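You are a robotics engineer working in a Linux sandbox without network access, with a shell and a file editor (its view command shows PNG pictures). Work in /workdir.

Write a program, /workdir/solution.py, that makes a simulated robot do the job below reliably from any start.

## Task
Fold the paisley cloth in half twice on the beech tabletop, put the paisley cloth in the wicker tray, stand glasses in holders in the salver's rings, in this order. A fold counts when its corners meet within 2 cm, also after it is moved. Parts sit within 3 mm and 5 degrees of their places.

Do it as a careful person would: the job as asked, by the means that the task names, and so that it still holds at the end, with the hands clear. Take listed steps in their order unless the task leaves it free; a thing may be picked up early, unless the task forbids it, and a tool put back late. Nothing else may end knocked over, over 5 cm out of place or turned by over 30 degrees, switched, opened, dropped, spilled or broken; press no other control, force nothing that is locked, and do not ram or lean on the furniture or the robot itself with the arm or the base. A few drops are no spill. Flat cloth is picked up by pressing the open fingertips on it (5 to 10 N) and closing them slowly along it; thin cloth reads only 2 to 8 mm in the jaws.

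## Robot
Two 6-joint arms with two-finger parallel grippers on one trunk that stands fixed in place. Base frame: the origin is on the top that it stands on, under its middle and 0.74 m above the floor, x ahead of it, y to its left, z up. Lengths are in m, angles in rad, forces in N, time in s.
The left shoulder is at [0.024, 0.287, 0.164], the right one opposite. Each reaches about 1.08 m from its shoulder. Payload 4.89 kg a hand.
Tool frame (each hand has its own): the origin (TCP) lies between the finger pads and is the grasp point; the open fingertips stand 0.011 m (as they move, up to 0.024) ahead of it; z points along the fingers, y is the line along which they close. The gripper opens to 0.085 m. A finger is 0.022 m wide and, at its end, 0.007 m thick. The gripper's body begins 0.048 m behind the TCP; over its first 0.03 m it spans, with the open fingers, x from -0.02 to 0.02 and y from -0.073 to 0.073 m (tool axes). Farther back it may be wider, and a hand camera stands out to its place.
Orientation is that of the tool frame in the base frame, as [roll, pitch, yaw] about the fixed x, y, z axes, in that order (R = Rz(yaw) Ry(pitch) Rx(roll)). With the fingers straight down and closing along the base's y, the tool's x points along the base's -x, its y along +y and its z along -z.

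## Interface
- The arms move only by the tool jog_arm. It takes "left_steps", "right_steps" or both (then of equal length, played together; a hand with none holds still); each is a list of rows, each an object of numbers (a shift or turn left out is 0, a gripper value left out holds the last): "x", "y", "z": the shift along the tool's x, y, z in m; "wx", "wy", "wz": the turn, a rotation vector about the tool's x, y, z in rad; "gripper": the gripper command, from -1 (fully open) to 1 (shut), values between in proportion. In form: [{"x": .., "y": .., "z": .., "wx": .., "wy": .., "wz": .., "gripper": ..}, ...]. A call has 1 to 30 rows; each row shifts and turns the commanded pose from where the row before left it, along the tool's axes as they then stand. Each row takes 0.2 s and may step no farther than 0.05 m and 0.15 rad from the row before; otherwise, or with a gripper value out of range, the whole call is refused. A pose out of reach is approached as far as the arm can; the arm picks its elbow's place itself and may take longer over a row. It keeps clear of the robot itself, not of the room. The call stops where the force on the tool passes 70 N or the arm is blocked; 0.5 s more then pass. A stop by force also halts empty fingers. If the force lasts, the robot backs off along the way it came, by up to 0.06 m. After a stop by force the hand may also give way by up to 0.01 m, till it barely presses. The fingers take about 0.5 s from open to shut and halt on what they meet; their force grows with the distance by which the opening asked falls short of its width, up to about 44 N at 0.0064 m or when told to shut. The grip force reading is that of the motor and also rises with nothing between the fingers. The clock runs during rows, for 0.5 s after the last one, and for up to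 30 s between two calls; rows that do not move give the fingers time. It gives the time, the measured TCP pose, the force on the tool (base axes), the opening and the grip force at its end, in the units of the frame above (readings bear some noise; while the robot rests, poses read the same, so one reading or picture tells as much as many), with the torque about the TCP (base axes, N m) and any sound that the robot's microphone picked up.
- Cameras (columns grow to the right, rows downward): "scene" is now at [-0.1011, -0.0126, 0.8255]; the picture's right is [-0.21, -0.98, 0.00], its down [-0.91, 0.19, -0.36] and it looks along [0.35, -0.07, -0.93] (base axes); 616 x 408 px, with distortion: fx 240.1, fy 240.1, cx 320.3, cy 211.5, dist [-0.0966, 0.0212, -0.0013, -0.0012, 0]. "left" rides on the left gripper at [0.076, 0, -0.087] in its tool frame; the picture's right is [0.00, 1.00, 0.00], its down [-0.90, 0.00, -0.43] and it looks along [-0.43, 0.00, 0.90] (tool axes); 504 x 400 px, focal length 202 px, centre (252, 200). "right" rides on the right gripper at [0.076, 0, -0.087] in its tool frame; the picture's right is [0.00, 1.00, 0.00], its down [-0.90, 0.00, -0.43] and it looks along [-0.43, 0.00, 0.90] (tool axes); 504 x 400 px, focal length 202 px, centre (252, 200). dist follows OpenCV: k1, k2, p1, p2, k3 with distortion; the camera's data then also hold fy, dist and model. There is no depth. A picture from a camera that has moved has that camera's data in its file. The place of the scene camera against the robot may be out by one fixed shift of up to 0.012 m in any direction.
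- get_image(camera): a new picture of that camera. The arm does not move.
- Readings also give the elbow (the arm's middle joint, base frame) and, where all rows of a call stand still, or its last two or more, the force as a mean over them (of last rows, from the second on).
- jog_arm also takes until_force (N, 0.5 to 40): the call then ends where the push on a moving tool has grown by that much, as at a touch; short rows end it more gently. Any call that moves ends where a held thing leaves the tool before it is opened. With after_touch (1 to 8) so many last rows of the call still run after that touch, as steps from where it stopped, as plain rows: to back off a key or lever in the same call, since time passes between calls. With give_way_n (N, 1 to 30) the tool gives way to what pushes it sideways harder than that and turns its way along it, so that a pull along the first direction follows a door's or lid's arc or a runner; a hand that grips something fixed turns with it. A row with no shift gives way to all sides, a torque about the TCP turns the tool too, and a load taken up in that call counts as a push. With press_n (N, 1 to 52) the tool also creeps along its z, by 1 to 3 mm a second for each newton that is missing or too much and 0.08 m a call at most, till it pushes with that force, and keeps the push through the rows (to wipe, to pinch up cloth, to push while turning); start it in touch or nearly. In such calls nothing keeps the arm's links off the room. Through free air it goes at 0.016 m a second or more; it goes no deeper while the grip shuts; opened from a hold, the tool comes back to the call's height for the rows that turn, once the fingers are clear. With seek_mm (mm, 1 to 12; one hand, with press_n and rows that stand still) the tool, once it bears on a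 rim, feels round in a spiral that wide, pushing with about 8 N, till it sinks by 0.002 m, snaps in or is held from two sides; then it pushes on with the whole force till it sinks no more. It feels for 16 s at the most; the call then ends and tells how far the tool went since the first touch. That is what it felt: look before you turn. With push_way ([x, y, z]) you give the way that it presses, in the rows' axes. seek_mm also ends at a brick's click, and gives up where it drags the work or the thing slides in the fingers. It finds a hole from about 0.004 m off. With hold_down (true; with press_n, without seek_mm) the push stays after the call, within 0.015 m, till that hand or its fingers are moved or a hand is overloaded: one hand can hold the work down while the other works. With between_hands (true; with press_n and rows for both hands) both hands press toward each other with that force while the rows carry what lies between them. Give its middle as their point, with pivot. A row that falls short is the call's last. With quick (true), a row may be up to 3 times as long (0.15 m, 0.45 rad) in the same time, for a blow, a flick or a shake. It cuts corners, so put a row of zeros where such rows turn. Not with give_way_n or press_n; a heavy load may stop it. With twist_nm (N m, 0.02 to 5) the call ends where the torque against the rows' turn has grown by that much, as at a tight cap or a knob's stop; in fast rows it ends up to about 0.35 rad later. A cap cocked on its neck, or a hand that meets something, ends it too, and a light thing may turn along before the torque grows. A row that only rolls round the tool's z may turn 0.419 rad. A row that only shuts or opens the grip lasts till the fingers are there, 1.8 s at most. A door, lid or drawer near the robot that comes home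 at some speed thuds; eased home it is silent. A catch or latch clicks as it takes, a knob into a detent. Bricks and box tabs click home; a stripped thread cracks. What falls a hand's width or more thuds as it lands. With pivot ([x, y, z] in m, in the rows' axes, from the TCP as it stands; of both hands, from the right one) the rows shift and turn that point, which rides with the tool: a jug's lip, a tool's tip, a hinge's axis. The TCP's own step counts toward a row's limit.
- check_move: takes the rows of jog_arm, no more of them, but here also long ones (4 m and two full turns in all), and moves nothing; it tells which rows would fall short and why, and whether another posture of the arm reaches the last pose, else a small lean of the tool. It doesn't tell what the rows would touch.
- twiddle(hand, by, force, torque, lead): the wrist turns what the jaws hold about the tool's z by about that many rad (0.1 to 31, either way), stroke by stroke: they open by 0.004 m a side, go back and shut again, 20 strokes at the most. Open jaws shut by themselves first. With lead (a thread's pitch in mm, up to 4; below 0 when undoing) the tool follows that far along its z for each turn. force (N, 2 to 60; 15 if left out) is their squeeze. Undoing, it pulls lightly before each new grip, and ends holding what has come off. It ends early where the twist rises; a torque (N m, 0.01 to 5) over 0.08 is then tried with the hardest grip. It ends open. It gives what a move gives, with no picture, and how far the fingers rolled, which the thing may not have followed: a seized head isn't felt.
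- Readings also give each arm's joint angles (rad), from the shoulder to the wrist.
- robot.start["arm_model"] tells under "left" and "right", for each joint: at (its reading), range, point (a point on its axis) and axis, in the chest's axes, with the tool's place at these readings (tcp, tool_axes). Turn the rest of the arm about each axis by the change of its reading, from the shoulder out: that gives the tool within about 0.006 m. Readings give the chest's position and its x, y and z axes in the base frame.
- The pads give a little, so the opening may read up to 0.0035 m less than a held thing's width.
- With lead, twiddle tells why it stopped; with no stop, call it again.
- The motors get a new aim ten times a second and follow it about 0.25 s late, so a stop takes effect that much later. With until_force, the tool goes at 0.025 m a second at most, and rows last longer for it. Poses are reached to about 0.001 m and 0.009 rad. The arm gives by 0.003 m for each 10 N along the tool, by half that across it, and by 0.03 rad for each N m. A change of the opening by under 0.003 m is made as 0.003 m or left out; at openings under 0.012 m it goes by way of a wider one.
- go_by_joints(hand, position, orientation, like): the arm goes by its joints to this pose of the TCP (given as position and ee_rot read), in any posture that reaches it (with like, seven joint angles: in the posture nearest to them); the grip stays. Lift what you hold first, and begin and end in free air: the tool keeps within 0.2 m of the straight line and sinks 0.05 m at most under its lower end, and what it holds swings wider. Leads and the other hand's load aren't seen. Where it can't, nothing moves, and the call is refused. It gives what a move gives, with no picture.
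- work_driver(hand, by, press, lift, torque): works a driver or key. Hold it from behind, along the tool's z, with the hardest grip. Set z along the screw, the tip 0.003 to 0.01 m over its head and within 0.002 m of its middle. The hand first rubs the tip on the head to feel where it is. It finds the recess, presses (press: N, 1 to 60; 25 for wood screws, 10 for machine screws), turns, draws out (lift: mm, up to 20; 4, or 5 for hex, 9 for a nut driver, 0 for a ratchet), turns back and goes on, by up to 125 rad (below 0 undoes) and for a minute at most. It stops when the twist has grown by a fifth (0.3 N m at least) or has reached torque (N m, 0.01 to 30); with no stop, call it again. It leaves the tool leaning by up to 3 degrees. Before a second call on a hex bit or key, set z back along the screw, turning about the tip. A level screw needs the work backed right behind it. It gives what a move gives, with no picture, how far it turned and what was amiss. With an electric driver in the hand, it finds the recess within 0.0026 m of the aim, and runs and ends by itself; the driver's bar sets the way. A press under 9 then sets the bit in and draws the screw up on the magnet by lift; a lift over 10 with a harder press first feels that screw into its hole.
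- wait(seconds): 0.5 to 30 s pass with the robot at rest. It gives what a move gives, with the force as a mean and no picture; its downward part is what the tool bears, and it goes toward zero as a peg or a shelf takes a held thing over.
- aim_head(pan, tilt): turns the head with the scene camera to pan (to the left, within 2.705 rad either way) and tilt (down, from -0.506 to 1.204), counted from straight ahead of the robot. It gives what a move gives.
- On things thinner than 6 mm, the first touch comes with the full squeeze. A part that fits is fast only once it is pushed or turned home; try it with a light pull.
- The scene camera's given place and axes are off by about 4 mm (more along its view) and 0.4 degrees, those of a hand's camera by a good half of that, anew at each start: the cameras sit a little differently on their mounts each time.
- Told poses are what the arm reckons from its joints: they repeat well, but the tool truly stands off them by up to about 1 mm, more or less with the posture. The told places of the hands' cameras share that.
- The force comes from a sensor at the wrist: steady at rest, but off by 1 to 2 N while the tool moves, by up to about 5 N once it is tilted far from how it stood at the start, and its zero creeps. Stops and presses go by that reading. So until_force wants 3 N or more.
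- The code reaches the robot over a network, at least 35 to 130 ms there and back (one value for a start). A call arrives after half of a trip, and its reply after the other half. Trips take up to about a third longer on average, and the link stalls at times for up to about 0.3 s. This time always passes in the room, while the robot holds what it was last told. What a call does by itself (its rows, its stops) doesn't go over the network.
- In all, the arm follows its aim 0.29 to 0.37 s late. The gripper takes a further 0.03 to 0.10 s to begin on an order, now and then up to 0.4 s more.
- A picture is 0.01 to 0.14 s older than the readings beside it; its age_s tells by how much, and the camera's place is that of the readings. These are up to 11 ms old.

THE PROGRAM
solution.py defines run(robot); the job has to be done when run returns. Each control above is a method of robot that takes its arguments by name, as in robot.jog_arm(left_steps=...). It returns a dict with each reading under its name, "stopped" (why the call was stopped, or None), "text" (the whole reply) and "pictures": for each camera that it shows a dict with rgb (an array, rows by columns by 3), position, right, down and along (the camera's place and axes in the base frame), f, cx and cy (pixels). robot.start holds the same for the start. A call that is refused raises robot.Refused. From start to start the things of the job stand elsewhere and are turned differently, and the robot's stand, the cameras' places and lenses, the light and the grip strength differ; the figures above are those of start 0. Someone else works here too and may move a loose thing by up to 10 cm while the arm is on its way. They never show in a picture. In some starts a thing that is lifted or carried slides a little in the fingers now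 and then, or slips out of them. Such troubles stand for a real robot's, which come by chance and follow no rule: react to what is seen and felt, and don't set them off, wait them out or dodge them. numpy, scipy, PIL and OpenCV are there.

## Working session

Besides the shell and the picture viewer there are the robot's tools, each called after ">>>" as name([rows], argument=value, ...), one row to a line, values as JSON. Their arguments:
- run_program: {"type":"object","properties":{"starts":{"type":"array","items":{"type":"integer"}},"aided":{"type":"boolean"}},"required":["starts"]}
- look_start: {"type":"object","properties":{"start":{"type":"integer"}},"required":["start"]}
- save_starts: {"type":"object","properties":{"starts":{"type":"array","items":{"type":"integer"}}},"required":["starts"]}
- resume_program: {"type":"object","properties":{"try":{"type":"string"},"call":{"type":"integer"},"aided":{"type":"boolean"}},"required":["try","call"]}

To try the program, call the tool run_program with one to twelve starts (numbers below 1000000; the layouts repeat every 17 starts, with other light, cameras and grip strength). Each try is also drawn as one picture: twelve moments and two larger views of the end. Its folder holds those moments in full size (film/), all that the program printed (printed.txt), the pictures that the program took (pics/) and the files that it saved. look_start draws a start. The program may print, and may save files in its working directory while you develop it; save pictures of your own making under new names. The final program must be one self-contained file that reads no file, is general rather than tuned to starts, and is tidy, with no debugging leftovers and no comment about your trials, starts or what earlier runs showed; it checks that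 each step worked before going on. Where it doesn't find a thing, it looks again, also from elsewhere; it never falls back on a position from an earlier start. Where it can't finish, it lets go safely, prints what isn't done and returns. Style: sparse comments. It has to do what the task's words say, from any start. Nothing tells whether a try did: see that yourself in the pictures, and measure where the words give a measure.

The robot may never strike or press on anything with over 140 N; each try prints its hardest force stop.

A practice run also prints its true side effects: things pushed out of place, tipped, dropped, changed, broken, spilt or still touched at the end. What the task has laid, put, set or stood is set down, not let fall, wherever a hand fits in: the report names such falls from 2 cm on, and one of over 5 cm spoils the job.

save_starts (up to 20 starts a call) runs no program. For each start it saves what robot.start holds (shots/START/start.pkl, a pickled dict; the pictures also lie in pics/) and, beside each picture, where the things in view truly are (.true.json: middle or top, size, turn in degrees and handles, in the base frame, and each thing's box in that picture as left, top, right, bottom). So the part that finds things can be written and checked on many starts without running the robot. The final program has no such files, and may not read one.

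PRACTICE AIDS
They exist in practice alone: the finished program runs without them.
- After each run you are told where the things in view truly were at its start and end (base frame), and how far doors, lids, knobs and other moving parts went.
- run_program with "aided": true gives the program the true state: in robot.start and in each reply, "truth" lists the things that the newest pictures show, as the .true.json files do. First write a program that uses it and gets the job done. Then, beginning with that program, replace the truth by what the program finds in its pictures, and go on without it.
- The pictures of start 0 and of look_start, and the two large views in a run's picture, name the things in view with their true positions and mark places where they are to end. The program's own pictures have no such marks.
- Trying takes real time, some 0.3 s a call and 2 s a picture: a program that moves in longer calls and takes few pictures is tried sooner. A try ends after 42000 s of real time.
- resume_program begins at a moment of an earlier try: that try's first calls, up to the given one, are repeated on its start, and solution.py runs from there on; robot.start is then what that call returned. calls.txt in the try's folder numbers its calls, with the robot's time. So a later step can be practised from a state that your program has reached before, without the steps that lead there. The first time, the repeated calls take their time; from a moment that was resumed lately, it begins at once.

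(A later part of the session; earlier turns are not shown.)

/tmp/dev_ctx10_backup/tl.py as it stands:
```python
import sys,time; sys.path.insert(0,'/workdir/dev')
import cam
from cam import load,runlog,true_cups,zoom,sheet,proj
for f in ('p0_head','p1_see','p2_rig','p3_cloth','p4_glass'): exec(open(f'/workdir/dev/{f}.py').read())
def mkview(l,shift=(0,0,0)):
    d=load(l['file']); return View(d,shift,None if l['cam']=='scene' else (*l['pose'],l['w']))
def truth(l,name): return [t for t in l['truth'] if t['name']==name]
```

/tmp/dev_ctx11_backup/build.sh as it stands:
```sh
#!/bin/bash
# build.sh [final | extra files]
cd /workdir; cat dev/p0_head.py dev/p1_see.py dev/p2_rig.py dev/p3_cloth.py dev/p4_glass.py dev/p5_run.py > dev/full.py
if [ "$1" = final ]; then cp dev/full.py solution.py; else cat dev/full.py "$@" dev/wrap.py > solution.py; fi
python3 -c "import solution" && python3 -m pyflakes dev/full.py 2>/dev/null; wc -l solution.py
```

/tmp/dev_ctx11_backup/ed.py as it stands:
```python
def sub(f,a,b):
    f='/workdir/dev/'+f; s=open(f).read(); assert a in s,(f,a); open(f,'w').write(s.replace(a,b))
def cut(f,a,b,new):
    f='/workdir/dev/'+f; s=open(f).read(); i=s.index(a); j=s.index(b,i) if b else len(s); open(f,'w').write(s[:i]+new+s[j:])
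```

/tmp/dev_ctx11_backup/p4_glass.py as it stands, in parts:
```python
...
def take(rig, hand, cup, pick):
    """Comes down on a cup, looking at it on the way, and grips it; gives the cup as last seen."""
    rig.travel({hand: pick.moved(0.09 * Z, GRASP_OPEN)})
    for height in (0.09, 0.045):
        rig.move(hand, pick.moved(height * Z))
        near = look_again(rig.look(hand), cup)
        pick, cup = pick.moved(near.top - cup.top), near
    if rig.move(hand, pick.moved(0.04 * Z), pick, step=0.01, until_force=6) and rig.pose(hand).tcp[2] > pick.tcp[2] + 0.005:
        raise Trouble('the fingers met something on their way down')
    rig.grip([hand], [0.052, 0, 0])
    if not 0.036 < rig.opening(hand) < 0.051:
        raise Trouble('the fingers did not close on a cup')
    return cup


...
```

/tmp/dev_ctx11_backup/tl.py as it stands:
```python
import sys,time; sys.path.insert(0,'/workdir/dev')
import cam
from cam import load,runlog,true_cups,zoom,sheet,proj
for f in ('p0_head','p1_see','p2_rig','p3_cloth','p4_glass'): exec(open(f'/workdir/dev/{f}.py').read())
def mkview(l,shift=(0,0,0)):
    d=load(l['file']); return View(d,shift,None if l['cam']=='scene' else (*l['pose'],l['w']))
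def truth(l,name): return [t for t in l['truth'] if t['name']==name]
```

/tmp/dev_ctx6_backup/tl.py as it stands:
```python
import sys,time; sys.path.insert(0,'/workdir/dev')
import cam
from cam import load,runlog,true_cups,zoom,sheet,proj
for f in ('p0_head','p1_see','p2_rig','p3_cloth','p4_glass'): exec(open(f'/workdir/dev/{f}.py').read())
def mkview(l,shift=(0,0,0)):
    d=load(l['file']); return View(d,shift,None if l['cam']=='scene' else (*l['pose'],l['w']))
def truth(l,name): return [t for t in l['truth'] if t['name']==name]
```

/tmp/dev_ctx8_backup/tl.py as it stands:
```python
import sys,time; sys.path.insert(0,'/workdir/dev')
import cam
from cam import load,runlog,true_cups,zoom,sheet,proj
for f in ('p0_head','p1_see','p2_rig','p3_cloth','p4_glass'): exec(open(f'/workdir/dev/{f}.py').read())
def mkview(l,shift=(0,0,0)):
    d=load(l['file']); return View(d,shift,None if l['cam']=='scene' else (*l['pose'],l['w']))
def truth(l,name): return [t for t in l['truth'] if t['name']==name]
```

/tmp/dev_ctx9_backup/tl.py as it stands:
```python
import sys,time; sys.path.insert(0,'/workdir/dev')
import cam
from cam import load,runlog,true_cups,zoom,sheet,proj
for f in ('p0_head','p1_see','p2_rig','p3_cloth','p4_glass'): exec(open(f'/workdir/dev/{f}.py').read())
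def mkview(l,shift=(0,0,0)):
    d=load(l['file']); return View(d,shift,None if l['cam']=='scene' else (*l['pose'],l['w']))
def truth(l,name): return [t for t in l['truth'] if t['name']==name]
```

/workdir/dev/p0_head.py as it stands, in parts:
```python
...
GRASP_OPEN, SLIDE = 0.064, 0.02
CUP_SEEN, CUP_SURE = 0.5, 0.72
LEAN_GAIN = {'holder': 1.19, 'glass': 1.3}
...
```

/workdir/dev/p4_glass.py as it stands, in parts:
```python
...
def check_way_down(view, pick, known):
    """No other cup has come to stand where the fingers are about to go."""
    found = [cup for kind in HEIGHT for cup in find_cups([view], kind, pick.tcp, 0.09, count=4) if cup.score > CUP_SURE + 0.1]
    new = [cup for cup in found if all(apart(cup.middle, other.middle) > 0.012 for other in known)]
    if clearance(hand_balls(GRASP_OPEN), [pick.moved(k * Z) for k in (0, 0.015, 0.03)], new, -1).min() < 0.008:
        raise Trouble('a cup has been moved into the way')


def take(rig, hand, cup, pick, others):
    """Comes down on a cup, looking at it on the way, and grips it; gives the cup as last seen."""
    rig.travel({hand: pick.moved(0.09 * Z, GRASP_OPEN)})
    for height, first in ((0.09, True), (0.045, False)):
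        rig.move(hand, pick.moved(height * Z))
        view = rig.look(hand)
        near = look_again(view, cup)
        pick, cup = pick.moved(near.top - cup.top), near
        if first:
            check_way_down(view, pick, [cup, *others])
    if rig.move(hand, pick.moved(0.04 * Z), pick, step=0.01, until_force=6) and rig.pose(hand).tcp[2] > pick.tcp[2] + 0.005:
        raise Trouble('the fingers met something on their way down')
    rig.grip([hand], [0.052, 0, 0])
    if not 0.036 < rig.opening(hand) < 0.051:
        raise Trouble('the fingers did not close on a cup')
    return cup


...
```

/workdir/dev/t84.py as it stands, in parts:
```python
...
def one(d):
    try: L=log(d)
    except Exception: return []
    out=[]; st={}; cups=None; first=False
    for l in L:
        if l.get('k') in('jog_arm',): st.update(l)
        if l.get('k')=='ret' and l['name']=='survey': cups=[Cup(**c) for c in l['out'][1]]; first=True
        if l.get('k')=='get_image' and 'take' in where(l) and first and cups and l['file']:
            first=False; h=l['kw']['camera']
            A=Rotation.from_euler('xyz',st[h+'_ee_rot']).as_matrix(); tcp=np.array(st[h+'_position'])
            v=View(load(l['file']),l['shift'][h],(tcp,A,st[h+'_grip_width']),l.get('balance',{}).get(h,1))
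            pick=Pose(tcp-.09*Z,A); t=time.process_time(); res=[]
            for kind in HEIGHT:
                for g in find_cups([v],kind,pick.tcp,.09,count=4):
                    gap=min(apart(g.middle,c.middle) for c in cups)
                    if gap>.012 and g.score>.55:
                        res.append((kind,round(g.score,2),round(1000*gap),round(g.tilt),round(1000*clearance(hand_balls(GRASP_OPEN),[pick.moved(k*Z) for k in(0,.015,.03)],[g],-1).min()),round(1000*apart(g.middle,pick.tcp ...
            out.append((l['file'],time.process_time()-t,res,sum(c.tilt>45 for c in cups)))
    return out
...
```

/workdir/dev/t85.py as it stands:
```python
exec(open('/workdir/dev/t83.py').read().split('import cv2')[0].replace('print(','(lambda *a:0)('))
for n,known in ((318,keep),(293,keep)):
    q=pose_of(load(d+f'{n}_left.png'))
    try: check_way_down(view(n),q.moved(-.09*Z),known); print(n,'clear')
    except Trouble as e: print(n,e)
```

>>> run_program(starts=[102,103,104,105,106,107,108,109,111,115,116,117], aided=true)

```text
start 102: the program crashed; ended at 322 s after 195 calls; force stops 0; side effects: none; picture: runs/035_start102/film.png
truly, at the start (base frame, m): paisley cloth middle [0.388, 0.091, 0.001], its own corners [[0.428, -0.165, 0.001], [0.637, 0.052, 0.001], [0.351, 0.336, 0.001], [0.142, 0.119, 0.001]], 100% lying open; beech tabletop top [0.177, 0.106, 0.0], turned -45.0 degrees; bread tray top [0.656, 0.267, 0.005], turned 47.0 degrees; tea salver middle [0.263, -0.265, 0.006], turned 44.0 degrees; silver glass holder middle [0.097, -0.203, 0.029], turned 45.0 degrees; ruby glass middle [0.032, -0.138, 0.047], turned 45.0 degrees; silver glass holder middle [0.15, -0.15, 0.029], turned 45.0 degrees; ruby glass middle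 [0.085, -0.085, 0.047], turned 45.0 degrees; silver glass holder middle [0.246, -0.069, 0.027], turned -135.0 degrees; ruby glass middle [0.138, -0.032, 0.047], turned 45.0 degrees; wicker tray middle [0.656, 0.267, 0.018], turned 47.0 degrees
truly, at the end (base frame, m): paisley cloth middle [0.666, 0.248, 0.015], its own corners [[0.656, 0.138, 0.015], [0.661, 0.142, 0.023], [0.665, 0.141, 0.006], [0.663, 0.146, 0.017]], 24% lying open; beech tabletop top [0.177, 0.106, 0.0], turned -45.0 degrees; bread tray top [0.656, 0.267, 0.005], turned 47.0 degrees; tea salver middle [0.263, -0.265, 0.006], turned 44.0 degrees; silver glass holder middle [0.097, -0.203, 0.029], turned 45.0 degrees; ruby glass middle [0.032, -0.138, 0.047], turned 45.0 degrees; silver glass holder middle [0.15, -0.15, 0.029], turned 45.0 degrees; ruby glass middle [0.085, -0.085, 0.047], turned 45.0 degrees; silver glass holder middle [0.246, -0.069, 0.027], turned -135.0 degrees; ruby glass middle [0.138, -0.032, 0.047], turned 45.0 degrees; wicker tray middle [0.656, 0.267, 0.018], turned 47.0 degrees
0 calls 195 checks 67 t 321.7
Traceback (most recent call last):
  File "solution.py", line 1876, in run
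    if globals().get('EXPERIMENT') and IDX == 0: raise RuntimeError('cloth-only experiment, not the whole job')
                                                 ^^^^^^^^^^^^^^^^^^^^^^^^^^^^^^^^^^^^^^^^^^^^^^^^^^^^^^^^^^^^^^
RuntimeError: cloth-only experiment, not the whole job

start 103: the program ran to its end; ended at 324 s after 198 calls; force stops 0; side effects: none; picture: runs/035_start103/film.png
truly, at the start (base frame, m): paisley cloth middle [0.345, 0.059, 0.001], its own corners [[0.366, -0.199, 0.001], [0.59, 0.003, 0.001], [0.324, 0.305, 0.001], [0.1, 0.103, 0.001]], 100% lying open; beech tabletop top [0.141, 0.071, 0.0], turned -45.0 degrees; bread tray top [0.581, 0.25, 0.005], turned 45.0 degrees; tea salver middle [0.235, -0.285, 0.006], turned 44.0 degrees; silver glass holder middle [0.061, -0.232, 0.029], turned 42.0 degrees; ruby glass middle [-0.001, -0.164, 0.047], turned 42.0 degrees; silver glass holder middle [0.117, -0.181, 0.029], turned 42.0 degrees; ruby glass middle [0.054, -0.113, 0.047], turned 42.0 degrees; silver glass holder middle [0.172, -0.131, 0.029], turned 42.0 degrees; ruby glass middle [0.136, -0.037, 0.047], turned 133.0 degrees; wicker tray middle [0.581, 0.25, 0.018], turned 45.0 degrees
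truly, at the end (base frame, m): paisley cloth middle [0.586, 0.239, 0.014], its own corners [[0.581, 0.122, 0.006], [0.578, 0.126, 0.022], [0.597, 0.125, 0.006], [0.571, 0.141, 0.006]], 25% lying open; beech tabletop top [0.141, 0.071, 0.0], turned -45.0 degrees; bread tray top [0.581, 0.25, 0.005], turned 45.0 degrees; tea salver middle [0.235, -0.285, 0.006], turned 44.0 degrees; silver glass holder middle [0.061, -0.232, 0.029], turned 42.0 degrees; ruby glass middle [-0.001, -0.164, 0.047], turned 42.0 degrees; silver glass holder middle [0.117, -0.181, 0.029], turned 42.0 degrees; ruby glass middle [0.054, -0.113, 0.047], turned 42.0 degrees; silver glass holder middle [0.172, -0.131, 0.029], turned 42.0 degrees; ruby glass middle [0.136, -0.037, 0.047], turned 133.0 degrees; wicker tray middle [0.581, 0.25, 0.018], turned 45.0 degrees
1 calls 198 checks 67 t 323.8

start 104: the program ran to its end; ended at 306 s after 194 calls; force stops 0; side effects: none; picture: runs/035_start104/film.png
truly, at the start (base frame, m): paisley cloth middle [0.317, 0.037, 0.001], its own corners [[0.354, -0.219, 0.001], [0.565, -0.005, 0.001], [0.282, 0.282, 0.001], [0.07, 0.067, 0.001]], 100% lying open; beech tabletop top [0.141, 0.071, 0.0], turned -45.0 degrees; bread tray top [0.607, 0.226, 0.005], turned 53.0 degrees; tea salver middle [0.211, -0.3, 0.006], turned 44.0 degrees; silver glass holder middle [0.062, -0.239, 0.029], turned 45.0 degrees; ruby glass middle [-0.003, -0.173, 0.047], turned 45.0 degrees; silver glass holder middle [0.115, -0.186, 0.029], turned 45.0 degrees; ruby glass middle [0.05, -0.12, 0.047], turned 45.0 degrees; silver glass holder middle [0.168, -0.133, 0.029], turned 45.0 degrees; ruby glass middle [0.103, -0.067, 0.047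], turned 45.0 degrees; wicker tray middle [0.607, 0.226, 0.018], turned 53.0 degrees
truly, at the end (base frame, m): paisley cloth middle [0.612, 0.216, 0.012], its own corners [[0.629, 0.097, 0.009], [0.627, 0.103, 0.011], [0.633, 0.1, 0.006], [0.634, 0.103, 0.008]], 26% lying open; beech tabletop top [0.141, 0.071, 0.0], turned -45.0 degrees; bread tray top [0.607, 0.226, 0.005], turned 53.0 degrees; tea salver middle [0.211, -0.3, 0.006], turned 44.0 degrees; silver glass holder middle [0.062, -0.239, 0.029], turned 45.0 degrees; ruby glass middle [-0.003, -0.173, 0.047], turned 45.0 degrees; silver glass holder middle [0.115, -0.186, 0.029], turned 45.0 degrees; ruby glass middle [0.05, -0.12, 0.047], turned 45.0 degrees; silver glass holder middle [0.168, -0.133, 0.029], turned 45.0 degrees; ruby glass middle [0.103, -0.067, 0.047], turned 45.0 degrees; wicker tray middle [0.607, 0.226, 0.018], turned 53.0 degrees
2 calls 194 checks 67 t 306.3

start 105: the program ran to its end; ended at 320 s after 197 calls; force stops 0; side effects: none; picture: runs/035_start105/film.png
truly, at the start (base frame, m): paisley cloth middle [0.398, 0.133, 0.001], its own corners [[0.413, -0.125, 0.001], [0.642, 0.071, 0.001], [0.383, 0.38, 0.001], [0.154, 0.183, 0.001]], 100% lying open; beech tabletop top [0.212, 0.141, 0.0], turned -45.0 degrees; bread tray top [0.66, 0.312, 0.005], turned 33.0 degrees; tea salver middle [0.282, -0.232, 0.006], turned 46.0 degrees; silver glass holder middle [0.138, -0.156, 0.029], turned 42.0 degrees; ruby glass middle [0.076, -0.087, 0.047], turned 42.0 degrees; silver glass holder middle [0.194, -0.106, 0.029], turned 42.0 degrees; ruby glass middle [0.132, -0.037, 0.047], turned 42.0 degrees; silver glass holder middle [0.25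, -0.056, 0.029], turned 42.0 degrees; ruby glass middle [0.188, 0.013, 0.047], turned 42.0 degrees; wicker tray middle [0.66, 0.312, 0.018], turned 33.0 degrees
truly, at the end (base frame, m): paisley cloth middle [0.668, 0.295, 0.014], its own corners [[0.637, 0.183, 0.018], [0.64, 0.189, 0.024], [0.639, 0.193, 0.014], [0.635, 0.201, 0.016]], 25% lying open; beech tabletop top [0.212, 0.141, 0.0], turned -45.0 degrees; bread tray top [0.66, 0.312, 0.005], turned 33.0 degrees; tea salver middle [0.282, -0.232, 0.006], turned 46.0 degrees; silver glass holder middle [0.138, -0.156, 0.029], turned 42.0 degrees; ruby glass middle [0.076, -0.087, 0.047], turned 42.0 degrees; silver glass holder middle [0.194, -0.106, 0.029], turned 42.0 degrees; ruby glass middle [0.132, -0.037, 0.047], turned 42.0 degrees; silver glass holder middle [0.25, -0.056, 0.029], turned 42.0 degrees; ruby glass middle [0.188, 0.013, 0.047], turned 42.0 degrees; wicker tray middle [0.66, 0.312, 0.018], turned 33.0 degrees
3 calls 197 checks 67 t 319.8

start 106: the program ran to its end; ended at 325 s after 216 calls; force stops 0; side effects: none; picture: runs/035_start106/film.png
truly, at the start (base frame, m): paisley cloth middle [0.328, 0.078, 0.001], its own corners [[0.35, -0.18, 0.001], [0.574, 0.022, 0.001], [0.308, 0.324, 0.001], [0.084, 0.122, 0.001]], 100% lying open; beech tabletop top [0.141, 0.071, 0.0], turned -45.0 degrees; bread tray top [0.594, 0.212, 0.005], turned 43.0 degrees; tea salver middle [0.217, -0.307, 0.006], turned 43.0 degrees; silver glass holder middle [0.062, -0.239, 0.029], turned 45.0 degrees; ruby glass middle [-0.004, -0.173, 0.047], turned 45.0 degrees; silver glass holder middle [0.115, -0.186, 0.029], turned 45.0 degrees; ruby glass middle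 [0.049, -0.12, 0.047], turned 45.0 degrees; silver glass holder middle [0.168, -0.133, 0.029], turned 45.0 degrees; ruby glass middle [0.103, -0.067, 0.047], turned 45.0 degrees; wicker tray middle [0.594, 0.212, 0.018], turned 43.0 degrees
truly, at the end (base frame, m): paisley cloth middle [0.597, 0.192, 0.014], its own corners [[0.586, 0.075, 0.01], [0.585, 0.082, 0.015], [0.595, 0.078, 0.009], [0.59, 0.089, 0.01]], 25% lying open; beech tabletop top [0.141, 0.071, 0.0], turned -45.0 degrees; bread tray top [0.594, 0.212, 0.005], turned 43.0 degrees; tea salver middle [0.217, -0.307, 0.006], turned 43.0 degrees; silver glass holder middle [0.062, -0.239, 0.029], turned 45.0 degrees; ruby glass middle [-0.004, -0.173, 0.047], turned 45.0 degrees; silver glass holder middle [0.115, -0.186, 0.029], turned 45.0 degrees; ruby glass middle [0.049, -0.12, 0.047], turned 45.0 degrees; silver glass holder middle [0.168, -0.133, 0.029], turned 45.0 degrees; ruby glass middle [0.103, -0.067, 0.047], turned 45.0 degrees; wicker tray middle [0.594, 0.212, 0.018], turned 43.0 degrees
4 calls 216 checks 85 t 324.9

start 107: the program ran to its end; ended at 319 s after 198 calls; force stops 0; side effects: none; picture: runs/035_start107/film.png
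truly, at the start (base frame, m): paisley cloth middle [0.353, 0.098, 0.001], its own corners [[0.414, -0.153, 0.001], [0.604, 0.081, 0.001], [0.295, 0.339, 0.001], [0.105, 0.105, 0.001]], 100% lying open; beech tabletop top [0.177, 0.106, 0.0], turned -45.0 degrees; bread tray top [0.633, 0.243, 0.005], turned 44.0 degrees; tea salver middle [0.255, -0.26, 0.006], turned 42.0 degrees; silver glass holder middle [0.097, -0.203, 0.029], turned 45.0 degrees; ruby glass middle [0.032, -0.138, 0.047], turned 45.0 degrees; silver glass holder middle [0.15, -0.15, 0.029], turned 45.0 degrees; ruby glass middle [0.085, -0.085, 0.047], turned 45.0 degrees; silver glass holder middle [0.203, -0.097, 0.029], turned 45.0 degrees; ruby glass middle [0.138, -0.032, 0.047], turned 45.0 degrees; wicker tray middle [0.633, 0.243, 0.018], turned 44.0 degrees
truly, at the end (base frame, m): paisley cloth middle [0.634, 0.23, 0.011], its own corners [[0.636, 0.106, 0.008], [0.628, 0.115, 0.011], [0.63, 0.116, 0.006], [0.632, 0.116, 0.007]], 27% lying open; beech tabletop top [0.177, 0.106, 0.0], turned -45.0 degrees; bread tray top [0.633, 0.243, 0.005], turned 44.0 degrees; tea salver middle [0.255, -0.26, 0.006], turned 42.0 degrees; silver glass holder middle [0.097, -0.203, 0.029], turned 45.0 degrees; ruby glass middle [0.032, -0.138, 0.047], turned 45.0 degrees; silver glass holder middle [0.15, -0.15, 0.029], turned 45.0 degrees; ruby glass middle [0.085, -0.085, 0.047], turned 45.0 degrees; silver glass holder middle [0.203, -0.097, 0.029], turned 45.0 degrees; ruby glass middle [0.138, -0.032, 0.047], turned 45.0 degrees; wicker tray middle [0.633, 0.243, 0.018], turned 44.0 degrees
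5 calls 198 checks 70 t 318.4

start 108: the program ran to its end; ended at 320 s after 200 calls; force stops 0; side effects: none; picture: runs/035_start108/film.png
truly, at the start (base frame, m): paisley cloth middle [0.325, 0.076, 0.001], its own corners [[0.377, -0.178, 0.001], [0.575, 0.05, 0.001], [0.274, 0.318, 0.001], [0.077, 0.09, 0.001]], 100% lying open; beech tabletop top [0.141, 0.071, 0.0], turned -45.0 degrees; bread tray top [0.599, 0.249, 0.005], turned 44.0 degrees; tea salver middle [0.243, -0.269, 0.006], turned 49.0 degrees; silver glass holder middle [0.062, -0.239, 0.029], turned 45.0 degrees; ruby glass middle [-0.003, -0.173, 0.047], turned 45.0 degrees; silver glass holder middle [0.115, -0.186, 0.029], turned 45.0 degrees; ruby glass middle [0.05, -0.12, 0.047], turned 45.0 degrees; silver glass holder middle [0.168, -0.133, 0.029], turned 45.0 degrees; ruby glass middle [0.103, -0.067, 0.047], turned 45.0 degrees; wicker tray middle [0.599, 0.249, 0.018], turned 44.0 degrees
truly, at the end (base frame, m): paisley cloth middle [0.604, 0.234, 0.013], its own corners [[0.595, 0.122, 0.021], [0.599, 0.127, 0.027], [0.62, 0.127, 0.007], [0.598, 0.129, 0.018]], 25% lying open; beech tabletop top [0.141, 0.071, 0.0], turned -45.0 degrees; bread tray top [0.599, 0.249, 0.005], turned 44.0 degrees; tea salver middle [0.243, -0.269, 0.006], turned 49.0 degrees; silver glass holder middle [0.062, -0.239, 0.029], turned 45.0 degrees; ruby glass middle [-0.003, -0.173, 0.047], turned 45.0 degrees; silver glass holder middle [0.115, -0.186, 0.029], turned 45.0 degrees; ruby glass middle [0.05, -0.12, 0.047], turned 45.0 degrees; silver glass holder middle [0.168, -0.133, 0.029], turned 45.0 degrees; ruby glass middle [0.103, -0.067, 0.047],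 turned 45.0 degrees; wicker tray middle [0.599, 0.249, 0.018], turned 44.0 degrees
6 calls 200 checks 70 t 320.4

start 109: the program ran to its end; ended at 348 s after 252 calls; force stops 0; side effects: none; picture: runs/035_start109/film.png
truly, at the start (base frame, m): paisley cloth middle [0.331, 0.088, 0.001], its own corners [[0.379, -0.167, 0.001], [0.581, 0.058, 0.001], [0.285, 0.331, 0.001], [0.083, 0.107, 0.001]], 100% lying open; beech tabletop top [0.141, 0.071, 0.0], turned -45.0 degrees; bread tray top [0.584, 0.254, 0.005], turned 35.0 degrees; tea salver middle [0.205, -0.276, 0.006], turned 45.0 degrees; silver glass holder middle [0.062, -0.239, 0.029], turned 45.0 degrees; ruby glass middle [-0.003, -0.173, 0.047], turned 45.0 degrees; silver glass holder middle [0.115, -0.186, 0.029], turned 45.0 degrees; ruby glass middle [0.05, -0.12, 0.047], turned 45.0 degrees; silver glass holder middle [0.168, -0.133, 0.029], turned 45.0 degrees; ruby glass middle [0.103, -0.067, 0.047], turned 45.0 degrees; wicker tray middle [0.584, 0.254, 0.018], turned 35.0 degrees
truly, at the end (base frame, m): paisley cloth middle [0.588, 0.246, 0.014], its own corners [[0.562, 0.134, 0.01], [0.561, 0.137, 0.016], [0.586, 0.136, 0.006], [0.556, 0.146, 0.009]], 25% lying open; beech tabletop top [0.141, 0.071, 0.0], turned -45.0 degrees; bread tray top [0.584, 0.254, 0.005], turned 35.0 degrees; tea salver middle [0.205, -0.276, 0.006], turned 45.0 degrees; silver glass holder middle [0.062, -0.239, 0.029], turned 45.0 degrees; ruby glass middle [-0.003, -0.173, 0.047], turned 45.0 degrees; silver glass holder middle [0.115, -0.186, 0.029], turned 45.0 degrees; ruby glass middle [0.05, -0.12, 0.047], turned 45.0 degrees; silver glass holder middle [0.168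, -0.133, 0.029], turned 45.0 degrees; ruby glass middle [0.103, -0.067, 0.047], turned 45.0 degrees; wicker tray middle [0.584, 0.254, 0.018], turned 35.0 degrees
7 calls 252 checks 118 t 348.0

start 111: the program ran to its end; ended at 341 s after 232 calls; force stops 0; side effects: none; picture: runs/035_start111/film.png
truly, at the start (base frame, m): paisley cloth middle [0.314, 0.062, 0.001], its own corners [[0.333, -0.196, 0.006], [0.559, 0.003, 0.001], [0.297, 0.309, 0.001], [0.07, 0.109, 0.001]], 100% lying open; beech tabletop top [0.141, 0.071, 0.0], turned -45.0 degrees; bread tray top [0.599, 0.223, 0.005], turned 40.0 degrees; tea salver middle [0.239, -0.259, 0.006], turned 44.0 degrees; silver glass holder middle [0.061, -0.236, 0.029], turned 44.0 degrees; ruby glass middle [-0.004, -0.17, 0.047], turned 44.0 degrees; silver glass holder middle [0.114, -0.184, 0.029], turned 44.0 degrees; ruby glass middle [0.05, -0.118, 0.047], turned 44.0 degrees; silver glass holder middle [0.168, -0.132, 0.029], turned 44.0 degrees; ruby glass middle [0.104, -0.065, 0.047], turned 44.0 degrees; wicker tray middle [0.599, 0.223, 0.018], turned 40.0 degrees
truly, at the end (base frame, m): paisley cloth middle [0.601, 0.208, 0.012], its own corners [[0.586, 0.088, 0.01], [0.583, 0.094, 0.017], [0.585, 0.091, 0.006], [0.59, 0.094, 0.008]], 26% lying open; beech tabletop top [0.141, 0.071, 0.0], turned -45.0 degrees; bread tray top [0.599, 0.223, 0.005], turned 40.0 degrees; tea salver middle [0.239, -0.259, 0.006], turned 44.0 degrees; silver glass holder middle [0.061, -0.236, 0.029], turned 44.0 degrees; ruby glass middle [-0.004, -0.17, 0.047], turned 44.0 degrees; silver glass holder middle [0.114, -0.184, 0.029], turned 44.0 degrees; ruby glass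 middle [0.05, -0.118, 0.047], turned 44.0 degrees; silver glass holder middle [0.168, -0.132, 0.029], turned 44.0 degrees; ruby glass middle [0.104, -0.065, 0.047], turned 44.0 degrees; wicker tray middle [0.599, 0.223, 0.018], turned 40.0 degrees
10 calls 232 checks 90 t 340.8

start 115: the program ran to its end; ended at 322 s after 194 calls; force stops 0; side effects: none; picture: runs/035_start115/film.png
truly, at the start (base frame, m): paisley cloth middle [0.398, 0.139, 0.001], its own corners [[0.461, -0.112, 0.001], [0.65, 0.123, 0.001], [0.338, 0.379, 0.001], [0.15, 0.144, 0.001]], 100% lying open; beech tabletop top [0.212, 0.141, 0.0], turned -45.0 degrees; bread tray top [0.668, 0.293, 0.005], turned 46.0 degrees; tea salver middle [0.28, -0.238, 0.006], turned 46.0 degrees; silver glass holder middle [0.144, -0.15, 0.029], turned 44.0 degrees; ruby glass middle [0.08, -0.083, 0.047], turned 44.0 degrees; silver glass holder middle [0.198, -0.097, 0.029], turned 44.0 degrees; ruby glass middle [0.134, -0.031, 0.047], turned 44.0 degrees; silver glass holder middle [0.252, -0.045, 0.029], turned 44.0 degrees; ruby glass middle [0.188, 0.021, 0.047], turned 44.0 degrees; wicker tray middle [0.668, 0.293, 0.018], turned 46.0 degrees
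truly, at the end (base frame, m): paisley cloth middle [0.669, 0.282, 0.011], its own corners [[0.675, 0.159, 0.009], [0.673, 0.166, 0.011], [0.674, 0.166, 0.006], [0.673, 0.168, 0.008]], 27% lying open; beech tabletop top [0.212, 0.141, 0.0], turned -45.0 degrees; bread tray top [0.668, 0.293, 0.005], turned 46.0 degrees; tea salver middle [0.28, -0.238, 0.006], turned 46.0 degrees; silver glass holder middle [0.144, -0.15, 0.029], turned 44.0 degrees; ruby glass middle [0.08, -0.083, 0.047], turned 44.0 degrees; silver glass holder middle [0.198, -0.097, 0.029], turned 44.0 degrees; ruby glass middle [0.134, -0.031, 0.047], turned 44.0 degrees; silver glass holder middle [0.252, -0.045, 0.029], turned 44.0 degrees; ruby glass middle [0.188, 0.021, 0.047], turned 44.0 degrees; wicker tray middle [0.668, 0.293, 0.018], turned 46.0 degrees
8 calls 194 checks 67 t 321.8

start 116: the program ran to its end; ended at 280 s after 177 calls; force stops 0; side effects: none; picture: runs/035_start116/film.png
truly, at the start (base frame, m): paisley cloth middle [0.411, 0.138, 0.001], its own corners [[0.419, -0.121, 0.001], [0.653, 0.069, 0.001], [0.403, 0.385, 0.001], [0.169, 0.195, 0.001]], 100% lying open; beech tabletop top [0.212, 0.141, 0.0], turned -45.0 degrees; bread tray top [0.696, 0.291, 0.005], turned 44.0 degrees; tea salver middle [0.291, -0.205, 0.006], turned 42.0 degrees; silver glass holder middle [0.133, -0.168, 0.029], turned 45.0 degrees; ruby glass middle [0.067, -0.103, 0.047], turned 45.0 degrees; silver glass holder middle [0.186, -0.115, 0.029], turned 45.0 degrees; ruby glass middle [0.12, -0.049, 0.047], turned 45.0 degrees; silver glass holder middle [0.239, -0.062, 0.029], turned 45.0 degrees; ruby glass middle [0.173, 0.004, 0.047], turned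 45.0 degrees; wicker tray middle [0.696, 0.291, 0.018], turned 44.0 degrees
truly, at the end (base frame, m): paisley cloth middle [0.706, 0.281, 0.011], its own corners [[0.698, 0.157, 0.006], [0.686, 0.166, 0.01], [0.695, 0.163, 0.006], [0.695, 0.17, 0.008]], 27% lying open; beech tabletop top [0.212, 0.141, 0.0], turned -45.0 degrees; bread tray top [0.696, 0.291, 0.005], turned 44.0 degrees; tea salver middle [0.291, -0.205, 0.006], turned 42.0 degrees; silver glass holder middle [0.133, -0.168, 0.029], turned 45.0 degrees; ruby glass middle [0.067, -0.103, 0.047], turned 45.0 degrees; silver glass holder middle [0.186, -0.115, 0.029], turned 45.0 degrees; ruby glass middle [0.12, -0.049, 0.047], turned 45.0 degrees; silver glass holder middle [0.239, -0.062, 0.029], turned 45.0 degrees; ruby glass middle [0.173, 0.004, 0.047], turned 45.0 degrees; wicker tray middle [0.696, 0.291, 0.018], turned 44.0 degrees
9 calls 177 checks 61 t 280.0

start 117: the program ran to its end; ended at 323 s after 199 calls; force stops 0; side effects: none; picture: runs/035_start117/film.png
truly, at the start (base frame, m): paisley cloth middle [0.405, 0.097, 0.001], its own corners [[0.428, -0.161, 0.001], [0.651, 0.042, 0.001], [0.384, 0.343, 0.001], [0.161, 0.141, 0.001]], 100% lying open; beech tabletop top [0.212, 0.141, 0.0], turned -45.0 degrees; bread tray top [0.676, 0.307, 0.005], turned 46.0 degrees; tea salver middle [0.288, -0.235, 0.006], turned 42.0 degrees; silver glass holder middle [0.133, -0.168, 0.029], turned 45.0 degrees; ruby glass middle [0.067, -0.103, 0.047], turned 45.0 degrees; silver glass holder middle [0.186, -0.115, 0.029], turned 45.0 degrees; ruby glass middle [0.12, -0.049, 0.047], turned 45.0 degrees; silver glass holder middle [0.239, -0.062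, 0.029], turned 45.0 degrees; ruby glass middle [0.173, 0.004, 0.047], turned 45.0 degrees; wicker tray middle [0.676, 0.307, 0.018], turned 46.0 degrees
truly, at the end (base frame, m): paisley cloth middle [0.674, 0.297, 0.012], its own corners [[0.684, 0.174, 0.007], [0.683, 0.181, 0.01], [0.68, 0.184, 0.006], [0.682, 0.184, 0.007]], 26% lying open; beech tabletop top [0.212, 0.141, 0.0], turned -45.0 degrees; bread tray top [0.676, 0.307, 0.005], turned 46.0 degrees; tea salver middle [0.288, -0.235, 0.006], turned 42.0 degrees; silver glass holder middle [0.133, -0.168, 0.029], turned 45.0 degrees; ruby glass middle [0.067, -0.103, 0.047], turned 45.0 degrees; silver glass holder middle [0.186, -0.115, 0.029], turned 45.0 degrees; ruby glass middle [0.12, -0.049, 0.047], turned 45.0 degrees; silver glass holder middle [0.239, -0.062, 0.029], turned 45.0 degrees; ruby glass middle [0.173, 0.004, 0.047], turned 45.0 degrees; wicker tray middle [0.676, 0.307, 0.018], turned 46.0 degrees
11 calls 199 checks 67 t 323.1
```

```bash
cd /workdir; cp /tmp/final_v2.py solution.py; cd dev; TAG=fold python3 t79.py '035*'; cp /tmp/m.png /tmp/m_fold.png; TAG=j0 python3 t79.py '035*'; cp /tmp/m.png /tmp/m_j0.png; TAG=end python3 t79.py '035*'; cp /tmp/m.png /tmp/m_end.png
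```

```text
(no output)
```

View /tmp/m_fold.png

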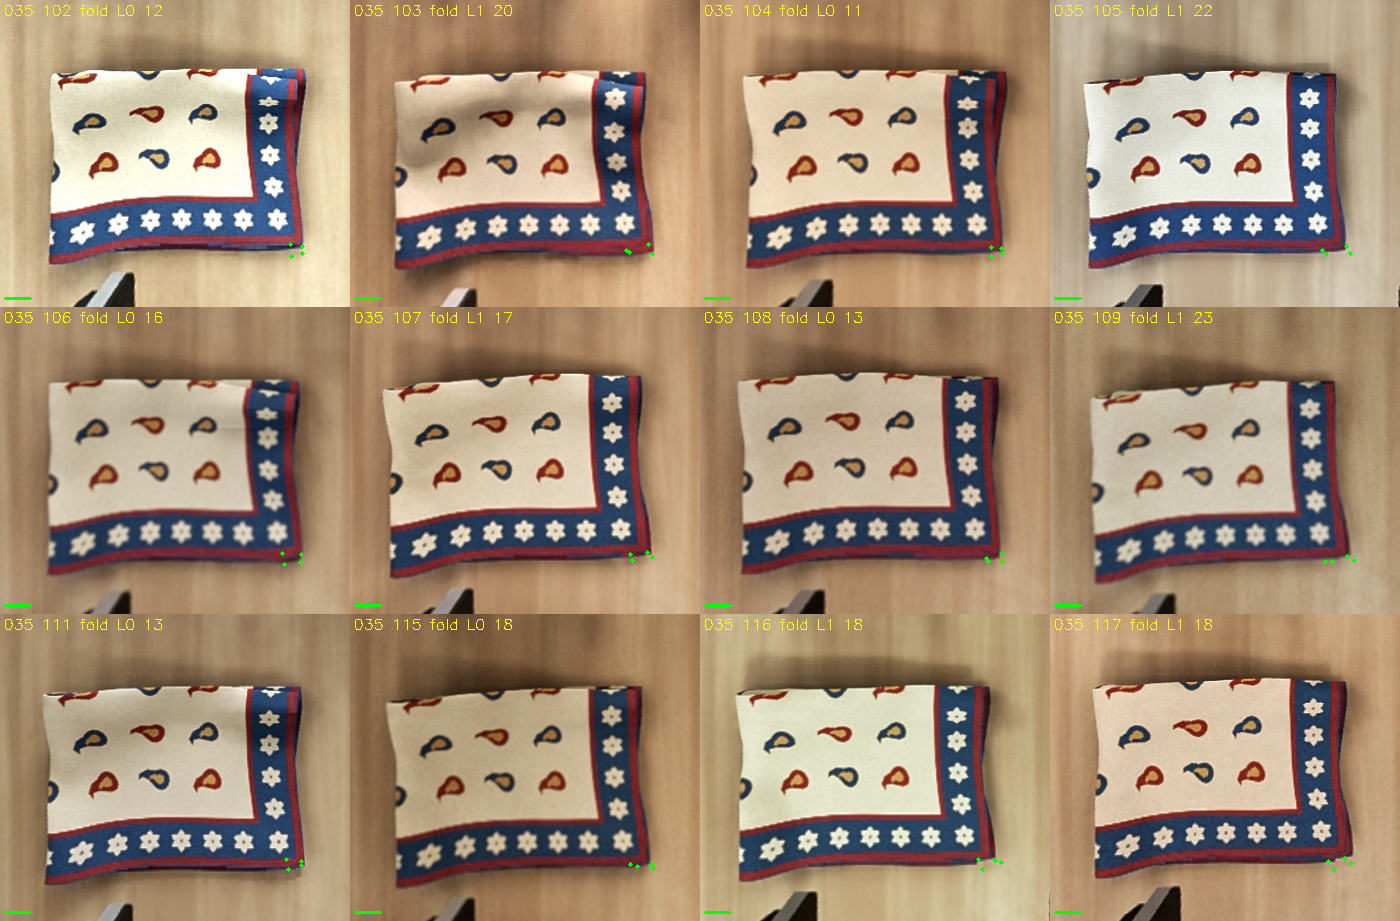

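View /tmp/m_j0.png

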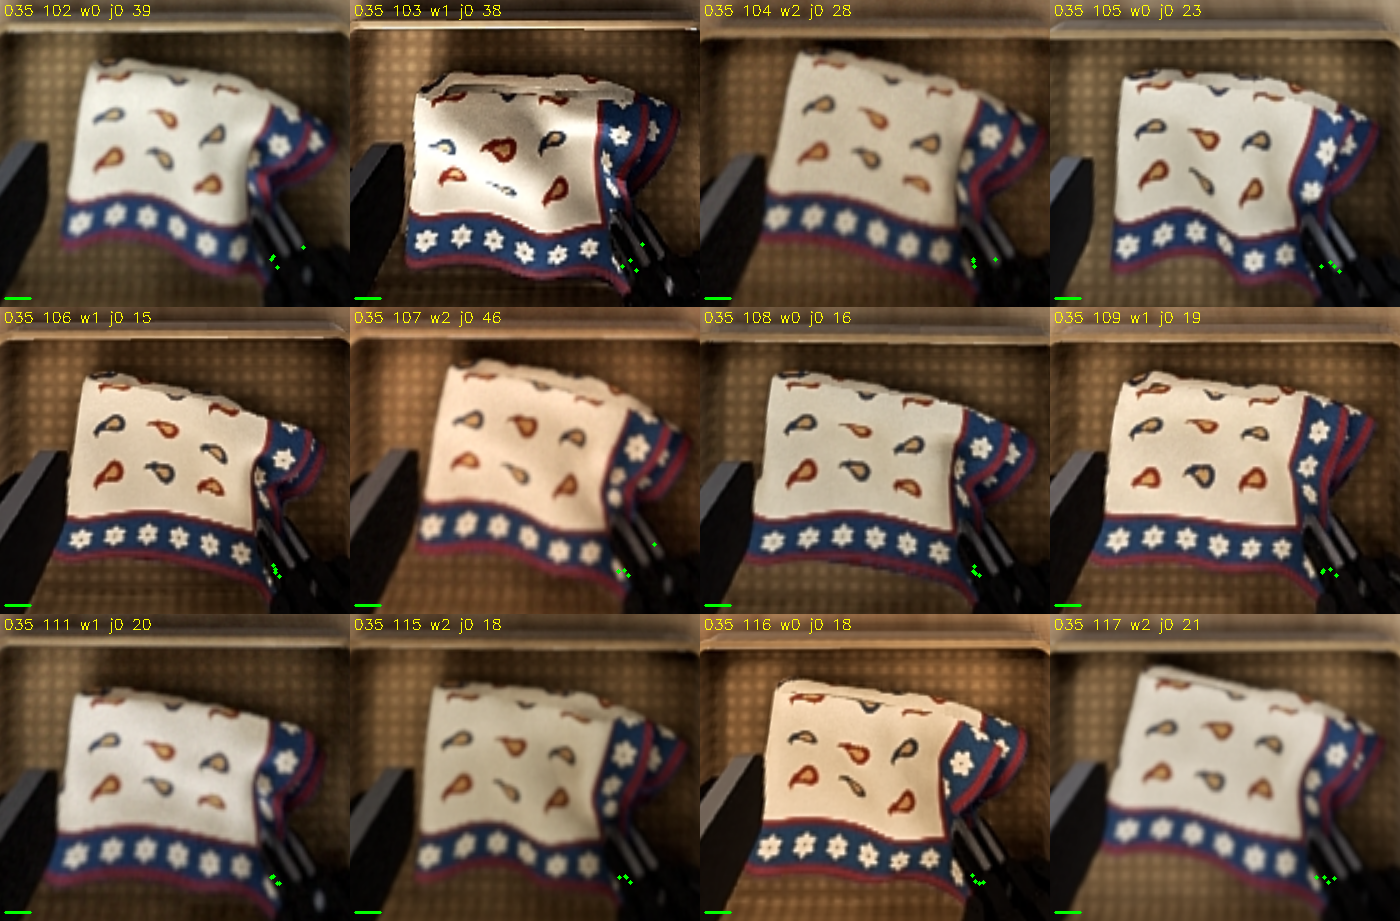

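View /tmp/m_end.png

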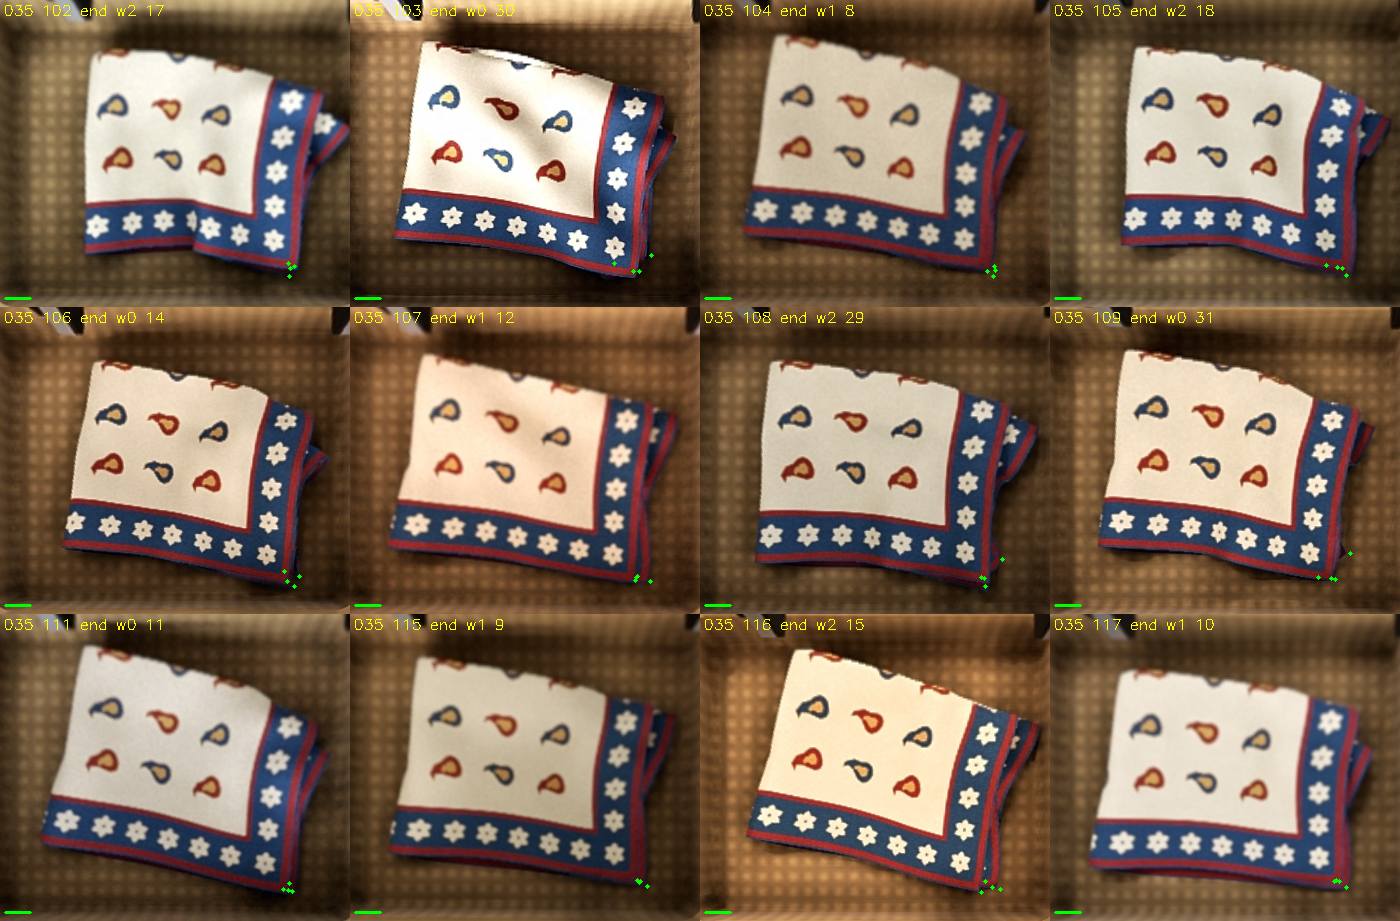

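```bash
cd /workdir/dev; sed -e "s/if l.get('k')=='get_image' and 'take' in where(l) and first and cups and l\['file'\]:/if l.get('k')=='get_image' and 'take' in where(l) and first: first=False; continue\n        if l.get('k')=='get_image' and 'take' in where(l) and cups and l['file']:/" -e 's/tcp-.09\*Z/tcp-.045*Z/' -e 's/r\[1\]>.7/r[1]>.65/' t84.py > t87.py; OMP_NUM_THREADS=1 timeout 560 python3 t87.py
```

```text
251 1.885961153625498
020_start2/pics/237_left.png 0 [('holder', 0.84, 88, 36, 36, 90)]
021_start103/pics/265_left.png 0 [('glass', 0.66, 27, 25, 4, 60), ('glass', 0.99, 28, 0, 10, 58)]
021_start105/pics/238_left.png 0 [('glass', 0.69, 28, 43, 30, 85)]
021_start106/pics/246_left.png 0 [('glass', 0.66, 12, 21, 58, 100)]
021_start108/pics/213_left.png 0 [('glass', 0.66, 25, 40, 31, 87)]
021_start109/pics/266_left.png 0 [('holder', 1.07, 28, 0, 12, 31)]
021_start116/pics/128_left.png 0 [('glass', 0.67, 20, 33, 44, 93)]
024_start206/pics/271_left.png 0 [('glass', 0.69, 13, 25, 55, 100)]
024_start206/pics/365_left.png 0 [('holder', 0.83, 112, 34, 56, 113)]
024_start207/pics/246_left.png 0 [('glass', 0.66, 23, 36, 43, 89), ('holder', 1.04, 29, 0, -20, 29)]
024_start210/pics/283_left.png 0 [('holder', 0.73, 57, 0, 1, 55)]
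024_start215/pics/293_left.png 0 [('holder', 0.91, 97, 28, 29, 100)]
024_start215/pics/319_left.png 0 [('holder', 1.05, 42, 0, -10, 41)]
024_start216/pics/304_left.png 0 [('holder', 0.71, 53, 0, -9, 53)]
024_start216/pics/355_left.png 0 [('glass', 0.68, 19, 31, -7, 68)]
026_start306/pics/290_left.png 0 [('holder', 0.73, 54, 0, 0, 55)]
026_start306/pics/312_left.png 0 [('glass', 0.66, 19, 31, -7, 82)]
026_start307/pics/217_left.png 0 [('glass', 1.01, 12, 4, 90, 125)]
026_start310/pics/289_left.png 0 [('glass', 0.66, 18, 35, 1, 94)]
026_start314/pics/248_left.png 0 [('glass', 0.67, 20, 36, -15, 70)]
026_start317/pics/253_left.png 0 [('holder', 0.99, 106, 30, 38, 109)]
026_start318/pics/271_left.png 0 [('holder', 0.86, 27, 0, -4, 29)]
```

```bash
cd /workdir/dev; python3 - <<'E'
from ed import sub
sub('p4_glass.py','''    for height, first in ((0.09, True), (0.045, False)):
''','''    for height in (0.09, 0.045):
''')
sub('p4_glass.py','''        if first:
            check_way_down(view, pick, [cup, *others])
''','''        check_way_down(view, pick, [cup, *others])
''')
sub('p4_glass.py','if cup.score > CUP_SURE + 0.1]','if cup.score > CUP_PLAIN]')
sub('p0_head.py','CUP_SEEN, CUP_SURE = 0.5, 0.72','CUP_SEEN, CUP_SURE, CUP_PLAIN = 0.5, 0.72, 0.85')
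E
python3 t85.py; ./build.sh final; cp ../solution.py /tmp/final_v3.py; diff /tmp/final_v2.py ../solution.py; python3 mock.py | tail -1; grep -n '#' ../solution.py; grep -n -i 'start [0-9]\|run [0-9]\|trial\|debug\|LOG\|truth' ../solution.py | grep -v 'np.log\|logic'; grep -n 'print(' ../solution.py
```

```text
318 a cup has been moved into the way
293 clear
1684 solution.py
48c48
< CUP_SEEN, CUP_SURE = 0.5, 0.72
---
> CUP_SEEN, CUP_SURE, CUP_PLAIN = 0.5, 0.72, 0.85
1508c1508,1516
< def take(rig, hand, cup, pick):
---
> def check_way_down(view, pick, known):
>     """No other cup has come to stand where the fingers are about to go."""
>     found = [cup for kind in HEIGHT for cup in find_cups([view], kind, pick.tcp, 0.09, count=4) if cup.score > CUP_PLAIN]
>     new = [cup for cup in found if all(apart(cup.middle, other.middle) > 0.012 for other in known)]
>     if clearance(hand_balls(GRASP_OPEN), [pick.moved(k * Z) for k in (0, 0.015, 0.03)], new, -1).min() < 0.008:
>         raise Trouble('a cup has been moved into the way')
> 
> 
> def take(rig, hand, cup, pick, others):
1513c1521,1522
<         near = look_again(rig.look(hand), cup)
---
>         view = rig.look(hand)
>         near = look_again(view, cup)
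1514a1524
>         check_way_down(view, pick, [cup, *others])
1572c1582
<     cup = take(rig, hand, cup, pick)
---
>     cup = take(rig, hand, cup, pick, others)
39 564
57:# ---------------------------------------------------------------- geometry
126:# ---------------------------------------------------------------- pictures
609:# ---------------------------------------------------------------- motion
825:# ---------------------------------------------------------------- the cloth
1240:# ---------------------------------------------------------------- the glasses
1657:# ---------------------------------------------------------------- the job
519:    trials = grid(span(0.012, 0.018, 0.0015), span(0, 0.004, 0.002), [0], span(0, 0.6, 0.05))
520:    best, found = refine(score, trials[np.argmax(score(trials))], [0.001, 0.001, 0.001, 0.04])
574:    dyed = cv2.morphologyEx(np.uint8(view.at(view.dyed, plan) > 0.5), cv2.MORPH_CLOSE, np.ones((3, 3)))
575:    return plan, cv2.morphologyEx(dyed, cv2.MORPH_OPEN, np.ones((3, 3)))
603:    inside = cv2.morphologyEx(inside & (view.at(view.clear, plan) > 0.99), cv2.MORPH_OPEN, np.ones((3, 3)))
1346:        slope = cv2.morphologyEx(colours[-1], cv2.MORPH_GRADIENT, np.ones((3, 3))).max(2) + 1 - view.at(view.clear, plan)
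588:def cloth_print(view, middle, reach):
897:            return cloth_print(rig.look_down(hand, spot, height, yaw + swerve, 0.03), spot, 0.17)
977:                border, field = cloth_print(rig.look(hand), corners[hand], 0.16)
1134:        field = cloth_print(rig.look('right'), target - 0.025 * (u + v), 0.07)[1]
1638:            print(f'Trying again: {trouble}.')
1682:        print(f'Stopped: {trouble}. Not done: {"; ".join(steps) or "nothing"}.')
```

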